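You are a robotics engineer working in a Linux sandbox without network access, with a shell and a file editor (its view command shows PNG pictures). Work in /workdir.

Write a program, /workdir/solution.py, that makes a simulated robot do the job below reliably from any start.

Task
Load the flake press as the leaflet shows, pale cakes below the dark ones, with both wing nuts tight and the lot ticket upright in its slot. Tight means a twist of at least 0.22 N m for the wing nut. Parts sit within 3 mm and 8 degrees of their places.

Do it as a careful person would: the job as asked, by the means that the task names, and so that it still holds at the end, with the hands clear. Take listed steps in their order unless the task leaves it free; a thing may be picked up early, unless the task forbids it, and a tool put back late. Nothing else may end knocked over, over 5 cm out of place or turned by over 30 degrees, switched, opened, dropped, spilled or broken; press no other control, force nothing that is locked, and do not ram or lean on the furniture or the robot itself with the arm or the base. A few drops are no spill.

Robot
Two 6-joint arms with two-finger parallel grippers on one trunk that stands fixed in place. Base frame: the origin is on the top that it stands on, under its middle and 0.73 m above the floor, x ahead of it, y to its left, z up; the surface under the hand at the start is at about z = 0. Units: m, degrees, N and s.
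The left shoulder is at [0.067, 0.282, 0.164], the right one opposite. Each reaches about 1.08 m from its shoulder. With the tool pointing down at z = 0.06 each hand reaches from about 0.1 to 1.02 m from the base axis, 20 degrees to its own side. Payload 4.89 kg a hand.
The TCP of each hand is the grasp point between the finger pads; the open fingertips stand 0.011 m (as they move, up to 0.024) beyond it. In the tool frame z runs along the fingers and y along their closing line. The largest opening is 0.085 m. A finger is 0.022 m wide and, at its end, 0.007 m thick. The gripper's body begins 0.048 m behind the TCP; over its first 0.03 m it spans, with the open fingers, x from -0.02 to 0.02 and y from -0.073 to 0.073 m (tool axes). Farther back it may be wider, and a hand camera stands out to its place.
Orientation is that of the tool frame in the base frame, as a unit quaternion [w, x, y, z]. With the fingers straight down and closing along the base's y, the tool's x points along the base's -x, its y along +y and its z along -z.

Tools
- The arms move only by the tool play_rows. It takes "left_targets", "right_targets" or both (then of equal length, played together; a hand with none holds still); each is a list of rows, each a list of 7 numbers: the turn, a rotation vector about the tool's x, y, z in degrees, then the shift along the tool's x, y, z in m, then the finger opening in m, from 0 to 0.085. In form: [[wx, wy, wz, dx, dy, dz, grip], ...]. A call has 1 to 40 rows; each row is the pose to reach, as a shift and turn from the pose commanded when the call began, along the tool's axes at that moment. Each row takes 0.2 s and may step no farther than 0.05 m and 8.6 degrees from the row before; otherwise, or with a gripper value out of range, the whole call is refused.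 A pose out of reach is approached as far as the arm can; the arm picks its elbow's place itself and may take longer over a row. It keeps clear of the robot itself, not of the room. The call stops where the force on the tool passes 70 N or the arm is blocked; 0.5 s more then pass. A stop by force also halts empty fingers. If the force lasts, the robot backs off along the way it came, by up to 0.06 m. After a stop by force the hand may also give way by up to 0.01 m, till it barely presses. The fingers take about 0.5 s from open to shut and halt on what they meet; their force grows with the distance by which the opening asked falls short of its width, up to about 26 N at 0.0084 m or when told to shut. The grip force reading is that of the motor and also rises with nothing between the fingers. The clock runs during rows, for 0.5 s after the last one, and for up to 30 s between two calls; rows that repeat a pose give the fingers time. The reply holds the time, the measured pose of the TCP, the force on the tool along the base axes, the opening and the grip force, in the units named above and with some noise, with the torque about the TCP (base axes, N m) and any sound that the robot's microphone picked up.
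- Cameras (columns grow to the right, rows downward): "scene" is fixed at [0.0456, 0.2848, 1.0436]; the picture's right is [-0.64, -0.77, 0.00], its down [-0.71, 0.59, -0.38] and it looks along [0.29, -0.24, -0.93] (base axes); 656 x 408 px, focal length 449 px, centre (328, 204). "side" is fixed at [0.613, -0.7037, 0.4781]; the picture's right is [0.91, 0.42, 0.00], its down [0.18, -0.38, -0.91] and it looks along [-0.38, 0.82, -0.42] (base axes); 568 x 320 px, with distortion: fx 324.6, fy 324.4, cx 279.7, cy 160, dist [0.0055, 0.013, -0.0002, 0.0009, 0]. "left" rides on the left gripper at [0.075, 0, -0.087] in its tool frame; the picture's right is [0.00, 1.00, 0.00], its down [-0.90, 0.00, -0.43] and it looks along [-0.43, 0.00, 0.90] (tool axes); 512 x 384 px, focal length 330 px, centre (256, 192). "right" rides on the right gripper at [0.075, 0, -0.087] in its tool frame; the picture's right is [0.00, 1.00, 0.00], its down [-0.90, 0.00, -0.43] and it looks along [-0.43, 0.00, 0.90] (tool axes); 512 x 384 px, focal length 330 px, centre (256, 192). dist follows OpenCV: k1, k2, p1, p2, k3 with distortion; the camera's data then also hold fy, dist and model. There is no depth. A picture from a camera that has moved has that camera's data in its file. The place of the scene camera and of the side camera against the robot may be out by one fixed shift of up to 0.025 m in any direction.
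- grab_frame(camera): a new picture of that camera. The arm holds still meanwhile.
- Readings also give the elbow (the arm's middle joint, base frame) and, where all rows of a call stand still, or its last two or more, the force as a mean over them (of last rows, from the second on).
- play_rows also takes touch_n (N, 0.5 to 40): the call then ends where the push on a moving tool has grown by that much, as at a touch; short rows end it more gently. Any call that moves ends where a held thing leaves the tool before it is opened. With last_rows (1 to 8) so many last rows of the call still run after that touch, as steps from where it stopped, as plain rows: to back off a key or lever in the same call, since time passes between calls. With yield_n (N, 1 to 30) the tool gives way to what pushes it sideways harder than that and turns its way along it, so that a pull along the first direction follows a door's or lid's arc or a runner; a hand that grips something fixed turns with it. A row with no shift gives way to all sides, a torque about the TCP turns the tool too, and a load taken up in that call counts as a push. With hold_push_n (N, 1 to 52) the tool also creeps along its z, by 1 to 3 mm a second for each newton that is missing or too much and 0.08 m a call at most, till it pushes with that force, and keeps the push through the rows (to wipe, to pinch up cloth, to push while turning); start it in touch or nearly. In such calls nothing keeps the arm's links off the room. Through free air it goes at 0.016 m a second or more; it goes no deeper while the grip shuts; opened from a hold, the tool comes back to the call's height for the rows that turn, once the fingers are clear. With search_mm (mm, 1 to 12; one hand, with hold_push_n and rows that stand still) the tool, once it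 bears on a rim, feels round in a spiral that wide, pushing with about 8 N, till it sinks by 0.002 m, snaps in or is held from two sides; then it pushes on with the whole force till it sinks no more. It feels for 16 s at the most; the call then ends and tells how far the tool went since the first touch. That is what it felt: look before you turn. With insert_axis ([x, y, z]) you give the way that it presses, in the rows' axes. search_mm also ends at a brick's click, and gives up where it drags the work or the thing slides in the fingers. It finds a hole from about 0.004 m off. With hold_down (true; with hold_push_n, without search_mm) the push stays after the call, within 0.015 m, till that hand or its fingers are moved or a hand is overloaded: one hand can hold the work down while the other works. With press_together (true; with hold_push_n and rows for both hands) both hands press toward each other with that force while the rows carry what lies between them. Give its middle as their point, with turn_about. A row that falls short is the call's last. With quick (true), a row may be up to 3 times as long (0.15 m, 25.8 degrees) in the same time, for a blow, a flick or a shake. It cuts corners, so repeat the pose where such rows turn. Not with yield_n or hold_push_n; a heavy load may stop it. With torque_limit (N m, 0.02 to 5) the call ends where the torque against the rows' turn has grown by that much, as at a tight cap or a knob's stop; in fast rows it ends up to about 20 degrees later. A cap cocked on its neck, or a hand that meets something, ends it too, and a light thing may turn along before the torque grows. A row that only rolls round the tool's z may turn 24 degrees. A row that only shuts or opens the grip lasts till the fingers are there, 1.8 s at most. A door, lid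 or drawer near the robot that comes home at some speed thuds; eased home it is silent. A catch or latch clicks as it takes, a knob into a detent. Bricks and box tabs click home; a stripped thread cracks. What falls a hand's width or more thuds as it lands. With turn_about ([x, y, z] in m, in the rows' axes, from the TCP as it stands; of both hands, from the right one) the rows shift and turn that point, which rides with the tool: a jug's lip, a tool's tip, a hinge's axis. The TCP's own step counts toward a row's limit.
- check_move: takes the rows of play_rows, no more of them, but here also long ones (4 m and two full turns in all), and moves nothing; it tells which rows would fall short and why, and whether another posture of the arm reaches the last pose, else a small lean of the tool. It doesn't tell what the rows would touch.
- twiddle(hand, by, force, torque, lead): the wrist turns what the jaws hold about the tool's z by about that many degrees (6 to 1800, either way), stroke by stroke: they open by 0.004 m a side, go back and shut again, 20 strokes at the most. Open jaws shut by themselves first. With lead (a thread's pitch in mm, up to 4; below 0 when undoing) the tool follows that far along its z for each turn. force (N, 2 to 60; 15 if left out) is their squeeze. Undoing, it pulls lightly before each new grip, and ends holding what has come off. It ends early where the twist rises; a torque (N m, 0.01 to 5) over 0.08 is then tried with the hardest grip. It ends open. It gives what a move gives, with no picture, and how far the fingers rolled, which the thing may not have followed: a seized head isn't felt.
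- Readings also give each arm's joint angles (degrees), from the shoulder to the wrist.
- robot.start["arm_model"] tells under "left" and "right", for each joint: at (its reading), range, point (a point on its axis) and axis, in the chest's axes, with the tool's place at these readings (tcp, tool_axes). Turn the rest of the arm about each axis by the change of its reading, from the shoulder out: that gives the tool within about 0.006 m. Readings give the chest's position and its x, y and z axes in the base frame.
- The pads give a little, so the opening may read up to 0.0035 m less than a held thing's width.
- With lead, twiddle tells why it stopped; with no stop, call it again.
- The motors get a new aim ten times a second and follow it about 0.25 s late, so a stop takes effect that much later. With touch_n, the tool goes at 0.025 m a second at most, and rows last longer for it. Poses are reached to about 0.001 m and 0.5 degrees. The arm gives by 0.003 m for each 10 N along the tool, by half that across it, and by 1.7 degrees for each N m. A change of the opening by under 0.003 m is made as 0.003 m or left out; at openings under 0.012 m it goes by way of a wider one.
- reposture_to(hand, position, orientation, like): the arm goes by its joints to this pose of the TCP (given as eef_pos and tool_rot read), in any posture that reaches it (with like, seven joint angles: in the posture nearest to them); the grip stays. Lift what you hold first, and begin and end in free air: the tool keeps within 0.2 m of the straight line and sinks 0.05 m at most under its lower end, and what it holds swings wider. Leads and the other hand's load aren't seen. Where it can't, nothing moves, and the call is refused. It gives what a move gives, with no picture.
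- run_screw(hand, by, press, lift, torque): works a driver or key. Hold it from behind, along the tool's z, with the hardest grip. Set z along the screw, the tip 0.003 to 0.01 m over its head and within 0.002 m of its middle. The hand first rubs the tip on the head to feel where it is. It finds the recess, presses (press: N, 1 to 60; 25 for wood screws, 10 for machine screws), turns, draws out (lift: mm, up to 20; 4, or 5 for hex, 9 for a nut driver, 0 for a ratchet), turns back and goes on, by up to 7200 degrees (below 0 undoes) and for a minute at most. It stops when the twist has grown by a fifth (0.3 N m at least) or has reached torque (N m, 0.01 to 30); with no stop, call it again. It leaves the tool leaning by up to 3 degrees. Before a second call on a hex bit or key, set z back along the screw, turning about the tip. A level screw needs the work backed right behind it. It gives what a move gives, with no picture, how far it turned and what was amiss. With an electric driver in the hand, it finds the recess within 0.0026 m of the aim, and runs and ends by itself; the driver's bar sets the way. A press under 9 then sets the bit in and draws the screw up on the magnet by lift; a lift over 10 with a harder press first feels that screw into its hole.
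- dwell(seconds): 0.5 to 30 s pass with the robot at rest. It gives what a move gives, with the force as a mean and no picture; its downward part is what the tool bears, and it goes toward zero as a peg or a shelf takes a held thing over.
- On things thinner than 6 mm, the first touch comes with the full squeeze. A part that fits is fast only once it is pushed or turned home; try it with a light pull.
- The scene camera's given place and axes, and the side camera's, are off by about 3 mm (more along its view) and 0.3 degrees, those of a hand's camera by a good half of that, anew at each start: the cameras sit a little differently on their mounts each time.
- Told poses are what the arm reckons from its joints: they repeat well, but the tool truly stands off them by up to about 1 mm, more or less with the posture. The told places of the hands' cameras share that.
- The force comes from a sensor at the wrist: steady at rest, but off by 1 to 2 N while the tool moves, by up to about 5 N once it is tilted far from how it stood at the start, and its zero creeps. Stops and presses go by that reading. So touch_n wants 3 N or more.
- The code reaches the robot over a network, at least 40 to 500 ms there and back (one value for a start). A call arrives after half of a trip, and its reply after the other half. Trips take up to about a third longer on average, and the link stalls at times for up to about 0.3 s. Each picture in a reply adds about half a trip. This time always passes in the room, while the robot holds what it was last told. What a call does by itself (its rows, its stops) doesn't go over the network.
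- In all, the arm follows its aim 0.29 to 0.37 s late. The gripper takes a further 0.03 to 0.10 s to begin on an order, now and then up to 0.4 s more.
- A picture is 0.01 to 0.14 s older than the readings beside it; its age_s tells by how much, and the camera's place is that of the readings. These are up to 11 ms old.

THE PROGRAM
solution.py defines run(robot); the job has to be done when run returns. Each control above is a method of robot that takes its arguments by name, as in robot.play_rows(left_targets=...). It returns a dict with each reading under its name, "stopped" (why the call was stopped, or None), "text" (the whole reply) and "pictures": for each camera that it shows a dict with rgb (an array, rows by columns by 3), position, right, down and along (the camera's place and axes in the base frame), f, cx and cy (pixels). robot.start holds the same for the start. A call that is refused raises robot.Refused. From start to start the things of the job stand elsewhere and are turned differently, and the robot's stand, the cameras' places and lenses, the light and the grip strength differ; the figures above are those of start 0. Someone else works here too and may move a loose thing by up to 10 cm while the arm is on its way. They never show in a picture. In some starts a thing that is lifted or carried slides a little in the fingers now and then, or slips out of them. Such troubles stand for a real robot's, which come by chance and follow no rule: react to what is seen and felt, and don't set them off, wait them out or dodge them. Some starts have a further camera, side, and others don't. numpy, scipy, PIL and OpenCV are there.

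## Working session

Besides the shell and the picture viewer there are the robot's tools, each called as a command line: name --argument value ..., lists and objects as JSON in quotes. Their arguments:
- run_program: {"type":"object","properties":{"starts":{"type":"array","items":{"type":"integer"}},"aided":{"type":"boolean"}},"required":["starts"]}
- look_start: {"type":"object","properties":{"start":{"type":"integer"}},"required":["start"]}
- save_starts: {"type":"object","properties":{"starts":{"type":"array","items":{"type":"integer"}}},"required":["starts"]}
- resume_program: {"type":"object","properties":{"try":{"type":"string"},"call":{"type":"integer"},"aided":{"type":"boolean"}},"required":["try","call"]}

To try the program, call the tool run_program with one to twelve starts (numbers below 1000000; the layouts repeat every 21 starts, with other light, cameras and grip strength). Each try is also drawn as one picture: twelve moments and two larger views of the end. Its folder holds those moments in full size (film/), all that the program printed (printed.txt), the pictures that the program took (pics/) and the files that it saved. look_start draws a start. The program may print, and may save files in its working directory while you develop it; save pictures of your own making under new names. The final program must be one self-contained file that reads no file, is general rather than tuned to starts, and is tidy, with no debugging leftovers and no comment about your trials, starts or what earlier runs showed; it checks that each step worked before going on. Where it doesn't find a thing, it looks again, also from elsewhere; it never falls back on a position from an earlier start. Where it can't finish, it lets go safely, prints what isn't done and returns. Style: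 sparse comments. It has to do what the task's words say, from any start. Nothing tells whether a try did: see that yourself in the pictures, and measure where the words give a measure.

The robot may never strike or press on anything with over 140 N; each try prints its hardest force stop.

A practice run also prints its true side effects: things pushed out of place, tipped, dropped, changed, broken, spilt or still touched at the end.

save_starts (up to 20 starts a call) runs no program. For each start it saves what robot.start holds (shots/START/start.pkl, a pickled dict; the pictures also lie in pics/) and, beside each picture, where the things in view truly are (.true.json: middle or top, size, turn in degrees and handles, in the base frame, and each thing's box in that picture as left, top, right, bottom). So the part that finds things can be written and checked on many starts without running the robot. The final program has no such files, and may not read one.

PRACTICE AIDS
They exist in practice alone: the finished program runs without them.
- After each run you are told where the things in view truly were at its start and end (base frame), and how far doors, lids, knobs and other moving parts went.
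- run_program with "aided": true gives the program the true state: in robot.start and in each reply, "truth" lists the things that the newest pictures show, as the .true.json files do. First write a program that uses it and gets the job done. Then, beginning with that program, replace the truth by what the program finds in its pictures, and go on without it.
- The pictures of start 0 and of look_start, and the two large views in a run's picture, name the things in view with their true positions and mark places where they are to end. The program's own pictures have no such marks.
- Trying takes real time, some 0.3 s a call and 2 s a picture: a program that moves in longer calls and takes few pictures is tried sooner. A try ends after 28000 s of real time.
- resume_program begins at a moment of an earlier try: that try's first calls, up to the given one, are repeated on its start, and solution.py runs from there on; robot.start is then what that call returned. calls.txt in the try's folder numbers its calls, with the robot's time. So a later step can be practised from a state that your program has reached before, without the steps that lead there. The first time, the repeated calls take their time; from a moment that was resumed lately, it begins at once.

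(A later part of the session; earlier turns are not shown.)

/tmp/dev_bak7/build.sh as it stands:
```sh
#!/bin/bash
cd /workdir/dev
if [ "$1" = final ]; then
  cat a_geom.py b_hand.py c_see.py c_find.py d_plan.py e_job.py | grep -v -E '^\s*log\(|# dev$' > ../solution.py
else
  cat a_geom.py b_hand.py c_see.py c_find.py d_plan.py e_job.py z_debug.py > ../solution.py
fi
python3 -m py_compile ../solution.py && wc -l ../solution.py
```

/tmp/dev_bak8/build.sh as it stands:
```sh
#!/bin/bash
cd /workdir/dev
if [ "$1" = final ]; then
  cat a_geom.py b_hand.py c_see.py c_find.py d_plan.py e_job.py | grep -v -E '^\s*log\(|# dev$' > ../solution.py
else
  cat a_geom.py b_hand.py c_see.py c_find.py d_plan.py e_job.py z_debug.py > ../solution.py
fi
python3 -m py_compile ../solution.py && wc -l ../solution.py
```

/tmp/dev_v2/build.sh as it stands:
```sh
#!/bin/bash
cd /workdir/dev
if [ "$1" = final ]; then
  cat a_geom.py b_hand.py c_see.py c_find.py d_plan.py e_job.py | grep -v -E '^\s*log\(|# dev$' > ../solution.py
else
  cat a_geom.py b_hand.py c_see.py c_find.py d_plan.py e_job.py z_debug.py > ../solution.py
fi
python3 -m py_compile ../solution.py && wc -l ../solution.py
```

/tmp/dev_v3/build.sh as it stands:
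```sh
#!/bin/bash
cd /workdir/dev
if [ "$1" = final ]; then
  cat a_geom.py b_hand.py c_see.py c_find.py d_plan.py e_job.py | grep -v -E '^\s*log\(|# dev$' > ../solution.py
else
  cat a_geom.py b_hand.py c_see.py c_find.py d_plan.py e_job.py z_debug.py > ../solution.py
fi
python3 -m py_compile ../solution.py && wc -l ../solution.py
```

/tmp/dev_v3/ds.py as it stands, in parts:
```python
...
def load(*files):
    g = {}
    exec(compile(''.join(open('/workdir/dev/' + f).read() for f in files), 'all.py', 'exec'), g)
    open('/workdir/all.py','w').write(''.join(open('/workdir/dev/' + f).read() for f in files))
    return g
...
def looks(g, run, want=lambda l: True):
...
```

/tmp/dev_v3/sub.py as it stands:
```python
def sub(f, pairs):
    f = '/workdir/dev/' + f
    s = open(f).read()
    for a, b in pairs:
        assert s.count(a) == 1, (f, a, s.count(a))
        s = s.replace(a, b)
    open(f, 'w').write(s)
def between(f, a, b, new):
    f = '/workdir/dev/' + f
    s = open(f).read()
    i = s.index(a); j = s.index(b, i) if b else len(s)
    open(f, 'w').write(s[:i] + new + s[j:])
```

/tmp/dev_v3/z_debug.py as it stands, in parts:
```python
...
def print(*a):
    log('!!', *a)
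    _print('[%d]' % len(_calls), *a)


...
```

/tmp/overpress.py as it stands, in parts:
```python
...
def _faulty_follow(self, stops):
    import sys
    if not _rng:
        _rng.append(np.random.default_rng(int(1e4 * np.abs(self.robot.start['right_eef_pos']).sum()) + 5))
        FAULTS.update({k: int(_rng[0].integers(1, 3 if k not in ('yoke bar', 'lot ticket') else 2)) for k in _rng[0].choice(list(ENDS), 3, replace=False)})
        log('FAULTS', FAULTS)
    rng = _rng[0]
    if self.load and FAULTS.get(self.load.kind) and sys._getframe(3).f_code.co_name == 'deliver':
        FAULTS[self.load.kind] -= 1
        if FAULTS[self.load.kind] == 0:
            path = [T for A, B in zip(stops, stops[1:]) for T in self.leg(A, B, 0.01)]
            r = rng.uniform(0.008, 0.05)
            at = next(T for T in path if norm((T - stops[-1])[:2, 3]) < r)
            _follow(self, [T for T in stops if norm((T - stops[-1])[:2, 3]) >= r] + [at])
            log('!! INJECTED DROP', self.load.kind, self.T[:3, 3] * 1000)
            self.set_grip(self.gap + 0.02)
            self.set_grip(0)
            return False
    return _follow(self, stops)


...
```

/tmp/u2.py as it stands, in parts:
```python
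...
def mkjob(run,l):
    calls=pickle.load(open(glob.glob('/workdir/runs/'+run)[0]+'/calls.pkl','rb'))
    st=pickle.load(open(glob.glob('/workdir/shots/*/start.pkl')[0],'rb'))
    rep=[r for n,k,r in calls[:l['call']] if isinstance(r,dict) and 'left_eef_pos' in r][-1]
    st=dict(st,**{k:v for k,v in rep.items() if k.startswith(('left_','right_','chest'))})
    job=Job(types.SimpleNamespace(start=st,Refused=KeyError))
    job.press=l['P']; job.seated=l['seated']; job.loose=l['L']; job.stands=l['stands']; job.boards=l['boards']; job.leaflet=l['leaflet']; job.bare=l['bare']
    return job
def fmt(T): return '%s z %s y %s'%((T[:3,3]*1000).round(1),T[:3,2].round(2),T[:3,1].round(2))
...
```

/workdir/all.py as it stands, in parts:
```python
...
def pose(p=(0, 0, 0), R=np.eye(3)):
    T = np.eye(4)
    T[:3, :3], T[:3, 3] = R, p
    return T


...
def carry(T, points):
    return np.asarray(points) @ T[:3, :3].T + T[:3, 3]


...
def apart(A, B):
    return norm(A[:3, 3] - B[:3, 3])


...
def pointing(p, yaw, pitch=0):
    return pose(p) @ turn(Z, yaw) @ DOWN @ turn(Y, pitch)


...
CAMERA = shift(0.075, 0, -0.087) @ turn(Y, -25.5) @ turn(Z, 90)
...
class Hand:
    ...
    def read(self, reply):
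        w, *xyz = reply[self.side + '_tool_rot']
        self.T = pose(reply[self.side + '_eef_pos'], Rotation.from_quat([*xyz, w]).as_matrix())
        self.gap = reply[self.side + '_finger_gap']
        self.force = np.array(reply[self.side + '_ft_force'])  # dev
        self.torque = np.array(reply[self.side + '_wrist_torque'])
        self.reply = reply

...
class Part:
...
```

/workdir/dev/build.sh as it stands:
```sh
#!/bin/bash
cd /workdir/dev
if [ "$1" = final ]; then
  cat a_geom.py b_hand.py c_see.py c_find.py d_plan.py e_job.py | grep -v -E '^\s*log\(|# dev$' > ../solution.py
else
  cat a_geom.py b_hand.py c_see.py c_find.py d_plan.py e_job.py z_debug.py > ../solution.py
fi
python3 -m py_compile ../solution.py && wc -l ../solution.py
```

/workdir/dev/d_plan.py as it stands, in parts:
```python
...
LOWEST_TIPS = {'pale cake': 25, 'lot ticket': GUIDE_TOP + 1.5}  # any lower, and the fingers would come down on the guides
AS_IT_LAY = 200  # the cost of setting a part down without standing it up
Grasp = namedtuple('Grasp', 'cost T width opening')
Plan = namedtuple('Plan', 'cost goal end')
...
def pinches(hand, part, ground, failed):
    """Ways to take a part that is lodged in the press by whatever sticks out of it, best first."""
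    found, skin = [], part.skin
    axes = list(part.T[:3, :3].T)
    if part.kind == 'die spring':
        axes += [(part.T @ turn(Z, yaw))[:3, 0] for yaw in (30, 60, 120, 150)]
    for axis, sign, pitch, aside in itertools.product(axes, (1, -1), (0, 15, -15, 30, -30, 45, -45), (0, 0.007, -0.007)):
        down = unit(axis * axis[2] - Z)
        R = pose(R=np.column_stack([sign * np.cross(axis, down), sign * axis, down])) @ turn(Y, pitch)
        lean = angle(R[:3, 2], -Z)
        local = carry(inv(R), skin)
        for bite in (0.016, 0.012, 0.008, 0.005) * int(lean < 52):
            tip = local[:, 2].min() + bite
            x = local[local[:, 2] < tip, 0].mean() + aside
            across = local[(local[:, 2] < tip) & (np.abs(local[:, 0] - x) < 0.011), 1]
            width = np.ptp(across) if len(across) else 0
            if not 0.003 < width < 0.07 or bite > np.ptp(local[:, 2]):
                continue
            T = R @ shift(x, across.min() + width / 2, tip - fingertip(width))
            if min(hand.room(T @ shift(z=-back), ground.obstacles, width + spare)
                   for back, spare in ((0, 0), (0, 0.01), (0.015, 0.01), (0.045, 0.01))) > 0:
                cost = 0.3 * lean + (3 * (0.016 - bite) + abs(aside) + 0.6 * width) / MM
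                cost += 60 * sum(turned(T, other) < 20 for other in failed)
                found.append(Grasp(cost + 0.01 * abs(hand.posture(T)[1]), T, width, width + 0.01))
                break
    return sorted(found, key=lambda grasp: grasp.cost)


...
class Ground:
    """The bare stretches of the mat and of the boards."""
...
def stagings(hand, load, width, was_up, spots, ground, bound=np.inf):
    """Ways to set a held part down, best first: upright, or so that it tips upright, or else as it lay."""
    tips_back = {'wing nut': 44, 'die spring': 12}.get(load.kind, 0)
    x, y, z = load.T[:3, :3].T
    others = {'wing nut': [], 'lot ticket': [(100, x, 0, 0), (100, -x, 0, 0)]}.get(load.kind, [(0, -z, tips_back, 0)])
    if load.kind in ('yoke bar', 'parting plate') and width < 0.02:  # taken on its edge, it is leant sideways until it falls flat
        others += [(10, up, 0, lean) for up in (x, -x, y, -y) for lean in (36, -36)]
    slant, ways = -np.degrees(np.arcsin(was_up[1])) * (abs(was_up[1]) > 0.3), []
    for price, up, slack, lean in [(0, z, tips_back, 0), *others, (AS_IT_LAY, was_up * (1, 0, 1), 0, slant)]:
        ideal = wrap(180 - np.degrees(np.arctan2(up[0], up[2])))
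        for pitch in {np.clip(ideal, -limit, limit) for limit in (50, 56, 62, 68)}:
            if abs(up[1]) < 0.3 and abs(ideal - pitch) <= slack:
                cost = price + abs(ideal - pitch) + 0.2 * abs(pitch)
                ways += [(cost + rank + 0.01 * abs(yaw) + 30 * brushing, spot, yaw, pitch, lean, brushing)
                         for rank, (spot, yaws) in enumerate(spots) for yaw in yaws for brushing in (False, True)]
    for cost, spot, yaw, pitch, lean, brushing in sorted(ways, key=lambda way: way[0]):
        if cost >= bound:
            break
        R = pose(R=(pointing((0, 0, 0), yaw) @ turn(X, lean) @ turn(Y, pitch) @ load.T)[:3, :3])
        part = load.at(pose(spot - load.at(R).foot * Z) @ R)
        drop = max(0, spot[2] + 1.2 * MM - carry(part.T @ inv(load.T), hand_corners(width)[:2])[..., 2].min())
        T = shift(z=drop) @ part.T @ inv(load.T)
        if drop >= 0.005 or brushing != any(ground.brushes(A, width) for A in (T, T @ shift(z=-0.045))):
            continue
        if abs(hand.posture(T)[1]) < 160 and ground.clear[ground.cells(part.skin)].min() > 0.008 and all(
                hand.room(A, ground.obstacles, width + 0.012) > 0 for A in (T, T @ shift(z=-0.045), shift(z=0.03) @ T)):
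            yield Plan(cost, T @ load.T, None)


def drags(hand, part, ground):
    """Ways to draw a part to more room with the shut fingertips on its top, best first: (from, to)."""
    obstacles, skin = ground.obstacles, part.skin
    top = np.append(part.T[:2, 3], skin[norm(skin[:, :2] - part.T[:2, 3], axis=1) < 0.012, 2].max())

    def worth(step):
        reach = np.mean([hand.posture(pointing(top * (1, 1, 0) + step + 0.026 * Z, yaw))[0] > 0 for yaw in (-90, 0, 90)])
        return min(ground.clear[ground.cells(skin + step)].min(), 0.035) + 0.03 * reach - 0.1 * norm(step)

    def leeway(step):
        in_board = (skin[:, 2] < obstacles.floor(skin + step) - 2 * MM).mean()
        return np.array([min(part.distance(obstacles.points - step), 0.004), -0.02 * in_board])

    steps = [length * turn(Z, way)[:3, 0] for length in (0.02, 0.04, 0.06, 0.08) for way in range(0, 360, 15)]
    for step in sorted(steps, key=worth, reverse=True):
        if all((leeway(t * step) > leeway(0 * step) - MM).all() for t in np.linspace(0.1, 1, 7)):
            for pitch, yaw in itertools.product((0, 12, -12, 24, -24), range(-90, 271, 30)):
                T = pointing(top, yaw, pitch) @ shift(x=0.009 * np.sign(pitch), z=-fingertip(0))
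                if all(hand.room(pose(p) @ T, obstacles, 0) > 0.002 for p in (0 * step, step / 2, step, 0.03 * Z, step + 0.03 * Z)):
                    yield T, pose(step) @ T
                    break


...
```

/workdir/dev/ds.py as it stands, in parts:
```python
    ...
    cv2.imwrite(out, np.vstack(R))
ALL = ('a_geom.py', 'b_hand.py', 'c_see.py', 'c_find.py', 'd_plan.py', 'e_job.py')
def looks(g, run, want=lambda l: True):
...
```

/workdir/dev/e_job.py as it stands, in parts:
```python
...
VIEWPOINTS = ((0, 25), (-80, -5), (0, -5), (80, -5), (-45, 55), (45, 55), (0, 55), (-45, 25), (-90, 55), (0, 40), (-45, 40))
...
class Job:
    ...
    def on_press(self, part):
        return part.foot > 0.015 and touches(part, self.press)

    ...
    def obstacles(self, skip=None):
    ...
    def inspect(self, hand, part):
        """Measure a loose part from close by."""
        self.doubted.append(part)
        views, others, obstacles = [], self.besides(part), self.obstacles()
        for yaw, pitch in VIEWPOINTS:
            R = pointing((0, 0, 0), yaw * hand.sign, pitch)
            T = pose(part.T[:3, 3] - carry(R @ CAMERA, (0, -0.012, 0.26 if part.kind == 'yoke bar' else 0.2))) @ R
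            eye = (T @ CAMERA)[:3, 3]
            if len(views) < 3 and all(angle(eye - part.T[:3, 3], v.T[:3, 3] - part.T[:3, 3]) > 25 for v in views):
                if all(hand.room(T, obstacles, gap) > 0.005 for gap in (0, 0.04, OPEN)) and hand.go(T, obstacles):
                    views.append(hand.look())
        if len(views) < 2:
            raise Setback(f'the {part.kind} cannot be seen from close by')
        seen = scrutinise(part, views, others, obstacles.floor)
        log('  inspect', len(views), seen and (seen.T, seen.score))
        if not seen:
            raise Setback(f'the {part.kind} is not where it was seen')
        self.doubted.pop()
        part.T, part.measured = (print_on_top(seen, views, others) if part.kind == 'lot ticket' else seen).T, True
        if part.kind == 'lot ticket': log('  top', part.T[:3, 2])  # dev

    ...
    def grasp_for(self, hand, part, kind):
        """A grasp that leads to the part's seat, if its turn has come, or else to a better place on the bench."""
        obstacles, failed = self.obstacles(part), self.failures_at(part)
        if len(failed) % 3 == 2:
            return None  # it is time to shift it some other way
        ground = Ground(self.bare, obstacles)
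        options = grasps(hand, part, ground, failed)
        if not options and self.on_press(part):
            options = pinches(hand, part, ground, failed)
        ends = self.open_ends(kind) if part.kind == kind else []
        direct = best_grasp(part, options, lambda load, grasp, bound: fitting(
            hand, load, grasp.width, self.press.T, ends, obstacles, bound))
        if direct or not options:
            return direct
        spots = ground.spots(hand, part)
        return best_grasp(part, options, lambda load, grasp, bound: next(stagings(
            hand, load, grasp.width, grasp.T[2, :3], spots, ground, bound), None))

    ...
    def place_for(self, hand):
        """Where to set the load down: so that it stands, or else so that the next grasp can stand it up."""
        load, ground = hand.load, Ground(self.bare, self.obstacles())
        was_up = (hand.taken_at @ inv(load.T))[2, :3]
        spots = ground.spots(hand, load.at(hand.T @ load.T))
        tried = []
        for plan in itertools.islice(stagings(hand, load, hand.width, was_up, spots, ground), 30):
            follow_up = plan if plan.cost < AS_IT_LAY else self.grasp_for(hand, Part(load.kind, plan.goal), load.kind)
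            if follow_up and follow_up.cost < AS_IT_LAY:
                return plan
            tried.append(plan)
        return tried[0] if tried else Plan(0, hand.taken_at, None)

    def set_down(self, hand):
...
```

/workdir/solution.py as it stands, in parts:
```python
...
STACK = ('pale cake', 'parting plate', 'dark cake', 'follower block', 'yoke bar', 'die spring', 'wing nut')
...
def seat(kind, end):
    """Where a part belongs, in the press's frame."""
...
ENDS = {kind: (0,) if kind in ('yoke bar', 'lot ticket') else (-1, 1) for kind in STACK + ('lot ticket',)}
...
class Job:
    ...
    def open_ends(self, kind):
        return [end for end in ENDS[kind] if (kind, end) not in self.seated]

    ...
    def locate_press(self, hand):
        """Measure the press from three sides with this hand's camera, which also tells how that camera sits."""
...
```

```bash
cd /workdir/dev && python3 - <<'E'
from sub import sub
sub('e_job.py', [
("""        for yaw, pitch in VIEWPOINTS:
            R = pointing((0, 0, 0), yaw * hand.sign, pitch)
            T = pose(part.T[:3, 3] - carry(R @ CAMERA, (0, -0.012, 0.26 if part.kind == 'yoke bar' else 0.2))) @ R
""", """        for distance, (yaw, pitch) in itertools.product((0.26, 0.32) if part.kind == 'yoke bar' else (0.2, 0.26), VIEWPOINTS):
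            R = pointing((0, 0, 0), yaw * hand.sign, pitch)
            T = pose(part.T[:3, 3] - carry(R @ CAMERA, (0, -0.012, distance))) @ R
"""),
("        if not options and self.on_press(part):", "        if not options and (failed or self.on_press(part)):"),
("""            follow_up = plan if plan.cost < AS_IT_LAY else self.grasp_for(hand, Part(load.kind, plan.goal), load.kind)
            if follow_up and follow_up.cost < AS_IT_LAY:
                return plan
            tried.append(plan)
        return tried[0] if tried else Plan(0, hand.taken_at, None)
""", """            follow_up = plan if plan.cost < HALF_WAY else self.grasp_for(hand, Part(load.kind, plan.goal), load.kind)
            if follow_up and follow_up.cost < (HALF_WAY if plan.cost < AS_IT_LAY else AS_IT_LAY):
                return plan
            tried.append(plan)
        return min(tried, key=lambda plan: apart(plan.goal, hand.taken_at) < 0.03, default=Plan(0, hand.taken_at, None))
"""),
])
sub('d_plan.py', [
("AS_IT_LAY = 200  # the cost of setting a part down without standing it up", "HALF_WAY, AS_IT_LAY = 100, 200  # the costs of setting a part down without standing it up"),
("[(100, x, 0, 0), (100, -x, 0, 0)]", "[(HALF_WAY, x, 0, 0), (HALF_WAY, -x, 0, 0)]"),
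("itertools.product((0, 12, -12, 24, -24), range(-90, 271, 30))", "itertools.product((0, 12, -12, 24, -24, 36, -36), range(-90, 271, 30))"),
('"""Ways to take a part that is lodged in the press by whatever sticks out of it, best first."""', '"""Ways to take a part that is lodged or hard to reach by whatever sticks up of it, best first."""'),
])
E
cat > /tmp/u5.py <<'E'
exec(open('/tmp/u2.py').read().split("if __name__")[0])
import time
for a,b in ((830,833),(868,871)):
    L=list(looks(g,'066_start7008',lambda l:a<l['call']<=b)); l=L[0][0]
    job=mkjob('066_start7008',l); hand=[h for h in job.hands if h.side==l['side']][0]
    hand.load=Part(*l['load'],True); hand.width=l['gap']
    P=list(looks(g,'066_start7008',lambda l:a-12<l['call']<=a and l['tag']=='fetch'))[-1][0]
    hand.taken_at=P['part'][1]
    t=time.time(); plan=job.place_for(hand); print(hand.side,plan.cost,fmt(plan.goal),time.time()-t)
    f=job.grasp_for(hand,Part('lot ticket',plan.goal),'lot ticket'); print(f and (f.cost,f.width,fmt(f.T)))
L=list(looks(g,'066_start7009',lambda l:845<l['call']<=865 and l['tag']=='inspect')); l=L[0][0]
job=mkjob('066_start7009',l); part=job.loose[0]; hand=job.hands[0]
ground=Ground(job.bare,job.obstacles(part)); t=time.time()
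print([(fmt(a),fmt(b)) for a,b in itertools.islice(drags(hand,part,ground),2)],time.time()-t)
job.failures.append((part.T,np.eye(4))); f=job.grasp_for(hand,part,part.kind); print(f and (f.cost,f.width,fmt(f.T)))
E
python3 /tmp/u5.py
```

```text
right 100.60002544743668 [191. 105.  15.] z [ 0.87  0.5  -0.  ] y [-0.5   0.87  0.  ] 9.104410409927368
(np.float64(49.56584920839241), np.float64(0.004000000000000007), '[198.8 109.5  32.7] z [-0.39 -0.23 -0.89] y [ 0.5  -0.87 -0.  ]')
left 100.30000556890462 [191. 105.  15.] z [0.5  0.87 0.  ] y [-0.87  0.5  -0.  ] 2.61281156539917
(np.float64(49.01091015605421), np.float64(0.004000000000000017), '[195.5 112.8  32.7] z [-0.23 -0.39 -0.89] y [ 0.87 -0.5   0.  ]')
[('[160.4 341.4  42.9] z [-0.51  0.29 -0.81] y [-0.5  -0.87  0.  ]', '[170.4 358.7  42.9] z [-0.51  0.29 -0.81] y [-0.5  -0.87  0.  ]'), ('[157.9 338.8  42.9] z [-0.29  0.51 -0.81] y [0.87 0.5  0.  ]', '[167.9 321.5  42.9] z [-0.29  0.51 -0.81] y [0.87 0.5  0.  ]')] 0.07870364189147949
(np.float64(256.5754554546718), np.float64(0.02600000000000008), '[159.2 333.4  30.7] z [-0.19  0.46 -0.87] y [-0.92 -0.39 -0.  ]')
```

```bash
cd /workdir/dev && cat > /tmp/pre3.py <<'E'

_check, _goal = Job.check_seats, []
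def _preseat(self, views):
    if not self.seated:
        x, y = self.press.T[:2, 3]
        upto, extra = (6, ('wing nut', (0.314, -0.104))) if y < 0.02 else (7, None) if y < 0.07 else (5, None)
        for kind in STACK[:upto]:
            for end in ENDS[kind]:
                self.seated[kind, end] = seat(kind, end)
        if extra:
            end = min((-1, 1), key=lambda e: norm((self.press.T @ seat(extra[0], e))[:2, 3] - extra[1]))
            self.seated[extra[0], end] = seat(extra[0], end)
        _goal.append(list(ENDS)[upto])
        self.tight = True
        views = self.locate_press(self.active)
    _check(self, views)
Job.check_seats = _preseat
_next = Job.next_step
Job.next_step = lambda self: None if _goal and not self.open_ends(_goal[0]) else _next(self)
MOST_SETBACKS, MOST_MOVES = 5, 25
E
./build.sh && cat /tmp/pre3.py >> ../solution.py; for s in 7007 7008 7009; do python3 - <<E
import pickle
c=pickle.load(open('/workdir/runs/066_start$s/calls.pkl','rb'))
L=open('/workdir/runs/066_start$s/calls.txt').read().split('\n')
print($s,len(c),len(L),L[0],L[-2])
E
done
```

```text
1834 ../solution.py
7007 986 987 1 3.1 s play_rows 986 1671.8 s play_rows
7008 1201 1202 1 2.2 s play_rows 1201 2202.3 s play_rows
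7009 1160 1161 1 1.9 s play_rows 1160 2012.0 s play_rows
```

resume_program --try "066_start7009" --call 747

```text
start 7009: the program ran to its end; ended at 1656 s after 179 calls; force stops 0; side effects: none; picture: runs/067_start7009/film.png
truly, at the start (base frame, m): press bed middle [0.351, 0.095, 0.065], turned 30.0 degrees; pale leaf cake middle [0.204, 0.388, 0.019], turned 49.0 degrees; dark leaf cake middle [0.284, 0.415, 0.019], turned 90.0 degrees; parting plate middle [0.308, -0.083, 0.023], turned -83.0 degrees; follower block middle [0.397, 0.4, 0.025], turned -90.0 degrees; die spring middle [0.4, 0.227, 0.024], turned 89.0 degrees; pale leaf cake middle [0.194, 0.244, 0.017], turned 23.0 degrees; dark leaf cake middle [0.315, 0.315, 0.019], turned -85.0 degrees; parting plate middle [0.318, -0.168, 0.023], turned -83.0 degrees; follower block middle [0.397, 0.315, 0.025], turned -90.0 degrees; die spring middle [0.316, 0.246, 0.024], turned 44.0 degrees; yoke bar middle [0.403, -0.137, 0.017], turned -83.0 degrees; lot ticket middle [0.329, -0.232, 0.036], turned -173.0 degrees; wing nut middle [0.215, -0.127, 0.022], turned -38.0 degrees; wing nut middle [0.243, -0.241, 0.022], turned -142.0 degrees; flake press leaflet middle [0.617, 0.046, 0.133], turned -90.0 degrees
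truly, at the end (base frame, m): press bed middle [0.351, 0.095, 0.065], turned 30.0 degrees; pale leaf cake middle [0.32, 0.077, 0.026], turned -150.0 degrees; dark leaf cake middle [0.383, 0.113, 0.047], turned 120.0 degrees; parting plate middle [0.32, 0.077, 0.036], turned -60.0 degrees; follower block middle [0.321, 0.077, 0.069], turned -150.0 degrees; die spring middle [0.428, 0.14, 0.108], turned 101.0 degrees; pale leaf cake middle [0.383, 0.113, 0.026], turned -150.0 degrees; dark leaf cake middle [0.32, 0.077, 0.047], turned -60.0 degrees; parting plate middle [0.383, 0.113, 0.036], turned -150.0 degrees; follower block middle [0.383, 0.113, 0.069], turned -60.0 degrees; die spring middle [0.274, 0.051, 0.108], turned 3.0 degrees; yoke bar middle [0.351, 0.095, 0.089], turned -150.0 degrees; lot ticket middle [0.329, -0.232, 0.036], turned -173.0 degrees; wing nut middle [0.215, -0.127, 0.022], turned -38.0 degrees; wing nut middle [0.243, -0.241, 0.022], turned -142.0 degrees; filter flannel middle [0.425, -0.403, 0.02], its own corners [[0.413, -0.408, 0.001], [0.348, -0.49, 0.01], [0.378, -0.491, 0.041], [0.548, -0.341, 0.001]], 26% lying open
[179] Not done: 2 x wing nut not in place, 1 x lot ticket not in place
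```

resume_program --try "066_start7008" --call 775

```text
start 7008: the program ran to its end; ended at 1824 s after 178 calls; force stops 0; side effects: none; picture: runs/068_start7008/film.png
truly, at the start (base frame, m): press bed middle [0.322, 0.049, 0.065], turned 22.0 degrees; pale leaf cake middle [0.216, 0.341, 0.019], turned -41.0 degrees; dark leaf cake middle [0.321, 0.385, 0.019], turned -178.0 degrees; parting plate middle [0.307, -0.136, 0.023], turned -88.0 degrees; follower block middle [0.398, 0.353, 0.025], turned -90.0 degrees; die spring middle [0.317, 0.218, 0.024], turned -97.0 degrees; pale leaf cake middle [0.246, 0.262, 0.019], turned -11.0 degrees; dark leaf cake middle [0.316, 0.268, 0.019], turned -85.0 degrees; parting plate middle [0.31, -0.221, 0.023], turned -88.0 degrees; follower block middle [0.398, 0.268, 0.025], turned -90.0 degrees; die spring middle [0.398, 0.211, 0.024], turned 34.0 degrees; yoke bar middle [0.397, -0.198, 0.017], turned -88.0 degrees; lot ticket middle [0.315, -0.285, 0.036], turned -178.0 degrees; wing nut middle [0.231, -0.165, 0.022], turned -112.0 degrees; wing nut middle [0.255, -0.227, 0.022], turned -110.0 degrees; flake press leaflet middle [0.604, 0.139, 0.133], turned -93.0 degrees
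truly, at the end (base frame, m): press bed middle [0.323, 0.048, 0.065], turned 23.0 degrees; pale leaf cake middle [0.356, 0.062, 0.026], turned -157.0 degrees; dark leaf cake middle [0.357, 0.062, 0.047], turned 113.0 degrees; parting plate middle [0.289, 0.035, 0.036], turned -157.0 degrees; follower block middle [0.357, 0.062, 0.069], turned -68.0 degrees; die spring middle [0.406, 0.083, 0.108], turned -102.0 degrees; pale leaf cake middle [0.29, 0.035, 0.026], turned 22.0 degrees; dark leaf cake middle [0.29, 0.035, 0.047], turned 23.0 degrees; parting plate middle [0.357, 0.063, 0.036], turned -157.0 degrees; follower block middle [0.29, 0.035, 0.069], turned 22.0 degrees; die spring middle [0.241, 0.015, 0.108], turned -8.0 degrees; yoke bar middle [0.323, 0.048, 0.089], turned -158.0 degrees; lot ticket middle [0.337, 0.014, 0.043], turned -157.0 degrees; wing nut middle [0.405, 0.083, 0.132], turned -166.0 degrees; wing nut middle [0.241, 0.014, 0.132], turned -171.0 degrees; filter flannel middle [0.425, -0.453, 0.02], its own corners [[0.413, -0.458, 0.001], [0.348, -0.54, 0.01], [0.378, -0.541, 0.041], [0.547, -0.391, 0.001]], 26% lying open
[59] Setback: something lies where the lot ticket was to be set down.
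[178] The press is loaded.
```

resume_program --try "066_start7007" --call 693

```text
start 7007: the program ran to its end; ended at 1445 s after 123 calls; force stops 0; side effects: none; picture: runs/069_start7007/film.png
truly, at the start (base frame, m): press bed middle [0.315, -0.015, 0.065], turned -90.0 degrees; pale leaf cake middle [0.238, 0.324, 0.019], turned -29.0 degrees; dark leaf cake middle [0.315, 0.3, 0.019], turned -95.0 degrees; parting plate middle [0.312, -0.185, 0.023], turned -90.0 degrees; follower block middle [0.397, 0.3, 0.025], turned -90.0 degrees; die spring middle [0.224, 0.088, 0.009], turned -180.0 degrees; pale leaf cake middle [0.233, 0.215, 0.019], turned -85.0 degrees; dark leaf cake middle [0.315, 0.215, 0.019], turned -85.0 degrees; parting plate middle [0.312, -0.27, 0.023], turned -90.0 degrees; follower block middle [0.439, 0.213, 0.023], turned -33.0 degrees; die spring middle [0.365, 0.137, 0.024], turned 90.0 degrees; yoke bar middle [0.42, -0.18, 0.017], turned -87.0 degrees; lot ticket middle [0.315, -0.335, 0.036], turned 180.0 degrees; wing nut middle [0.235, -0.219, 0.022], turned 135.0 degrees; wing nut middle [0.217, -0.318, 0.022], turned -172.0 degrees; flake press leaflet middle [0.612, -0.025, 0.133], turned -91.0 degrees
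truly, at the end (base frame, m): press bed middle [0.314, -0.014, 0.065], turned -90.0 degrees; pale leaf cake middle [0.315, 0.021, 0.026], turned -90.0 degrees; dark leaf cake middle [0.314, -0.05, 0.047], turned 179.0 degrees; parting plate middle [0.314, -0.05, 0.036], turned 0.0 degrees; follower block middle [0.314, 0.022, 0.069], turned -90.0 degrees; die spring middle [0.314, -0.103, 0.108], turned -5.0 degrees; pale leaf cake middle [0.314, -0.05, 0.026], turned 0.0 degrees; dark leaf cake middle [0.315, 0.022, 0.047], turned 180.0 degrees; parting plate middle [0.314, 0.022, 0.036], turned -90.0 degrees; follower block middle [0.313, -0.051, 0.069], turned -90.0 degrees; die spring middle [0.315, 0.075, 0.108], turned 71.0 degrees; yoke bar middle [0.314, -0.014, 0.089], turned -91.0 degrees; lot ticket middle [0.315, -0.335, 0.036], turned 180.0 degrees; wing nut middle [0.315, 0.075, 0.132], turned 116.0 degrees; wing nut middle [0.314, -0.103, 0.132], turned -3.0 degrees; filter flannel middle [0.425, -0.503, 0.02], its own corners [[0.413, -0.508, 0.001], [0.348, -0.59, 0.01], [0.378, -0.591, 0.041], [0.547, -0.441, 0.001]], 26% lying open
[123] Not done: 1 x lot ticket not in place
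```

```bash
cd /workdir && grep -v "press left\|press right\|seated?" runs/068_start7008/log.txt | cut -c1-170 | head -48; cd dev && sed -e 's/r = rng.uniform(0.008, 0.05)/r = rng.uniform(0.008, 0.09)/' -e 's/+ 5))/+ 11))/' -e 's/list(ENDS), 3, replace/list(ENDS), 4, replace/' /tmp/overpress.py > /tmp/overpress2.py && ./build.sh && cat /tmp/overpress2.py >> ../solution.py && python3 -m py_compile ../solution.py
```

```text
[35] survey ((lot ticket <[298.9, -27.9, 15.0] yaw -60.9 tilt 90.0> 0.7042))
[35] == lot ticket None
[44]   inspect 3 (<[299.1, -28.0, 15.0] yaw -53.3 tilt 90.0> 0.6937)
[44]   top [-0.9, -0.4, -0.0]
[44]   grasp 102.7 <[299.1, -28.0, 27.1] yaw -66.1 tilt 180.0> 0.05
[48]   pre-grasp [-0.0, 0.2, 0.0] 0.01389 0.6648
[54]   gripped 0.0499 40.4 [-0.3, 0.3, -0.3]
[55] == lot ticket lot ticket
[55]   staging 100 <[299.0, -147.0, 26.0] yaw -0.0 tilt 90.0> <[299.4, -147.0, 37.8] yaw 180.0 tilt 180.0>
[58]   hold [0.1, -0.7, -0.1] [-0.6, 0.0, 0.8] (1.391 1.405) 0.6846
[59]   down [0.4, 0.0, 8.9]
[59] !! Setback: something lies where the lot ticket was to be set down.
[83] survey ()
[83] == lot ticket lot ticket
[94]   staging 100.6 <[353.0, 231.0, 26.0] yaw -60.0 tilt 90.0> <[353.2, 230.7, 37.8] yaw 120.0 tilt 180.0>
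[98]   hold [0.0, -5.2, -0.0] [7.2, 0.0, -7.1] (1.219 1.349) 7.907
[98] == lot ticket lot ticket
[98]   staging 101.6 <[353.0, 231.0, 30.2] yaw -150.0 tilt 90.0> <[357.0, 224.1, 34.2] yaw 120.0 tilt 174.8>
[101]   hold [-0.0, -0.0, 0.0] [0.0, 0.0, 0.3] (1.262 1.309) 0.8182
[102]   down [-0.3, 0.3, 5.8]
[104] == lot ticket None
[124]   inspect 3 (<[355.0, 227.9, 26.0] yaw -52.4 tilt 90.0> 0.911)
[124]   top [0.9, 0.5, 0.0]
[124]   grasp 49.83 <[362.8, 232.5, 43.7] yaw 30.2 tilt 153.0> 0.004
[128]   pre-grasp [-0.1, -0.6, -0.0] 0.396 0.886
[130]   gripped 0.004 36.4 [0.5, -0.6, -0.4]
[131] == lot ticket lot ticket
[131]   staging 13.2 <[353.0, 231.0, 36.0] yaw -120.0 tilt 0.0> <[361.7, 246.0, 45.2] yaw -120.0 tilt 117.0>
[137]   down [0.3, -0.0, -0.1]
[139] == lot ticket None
[148]   inspect 3 (<[352.2, 230.5, 36.0] yaw -120.1 tilt 0.0> 0.9184)
[148]   top [-0.0, 0.0, 1.0]
[148]   grasp 9.153 <[352.2, 230.5, 75.4] yaw -120.1 tilt 180.0> 0.004
[152]   pre-grasp [-0.2, -0.2, 0.0] 0.02112 0.856
[154]   gripped 0.004 37.1 [0.2, 0.0, 0.1]
[155] == lot ticket lot ticket
[158]   press check 0.6443
[161]   lowered 0.5058 5.606 [0.8, -1.6, 2.0] [0.4, -0.4]
[166]   tapped 0 [0.2, 0.3, 0.2] [0.4, -1.4, 1.8]
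[178] !! The press is loaded.
1834 ../solution.py
```

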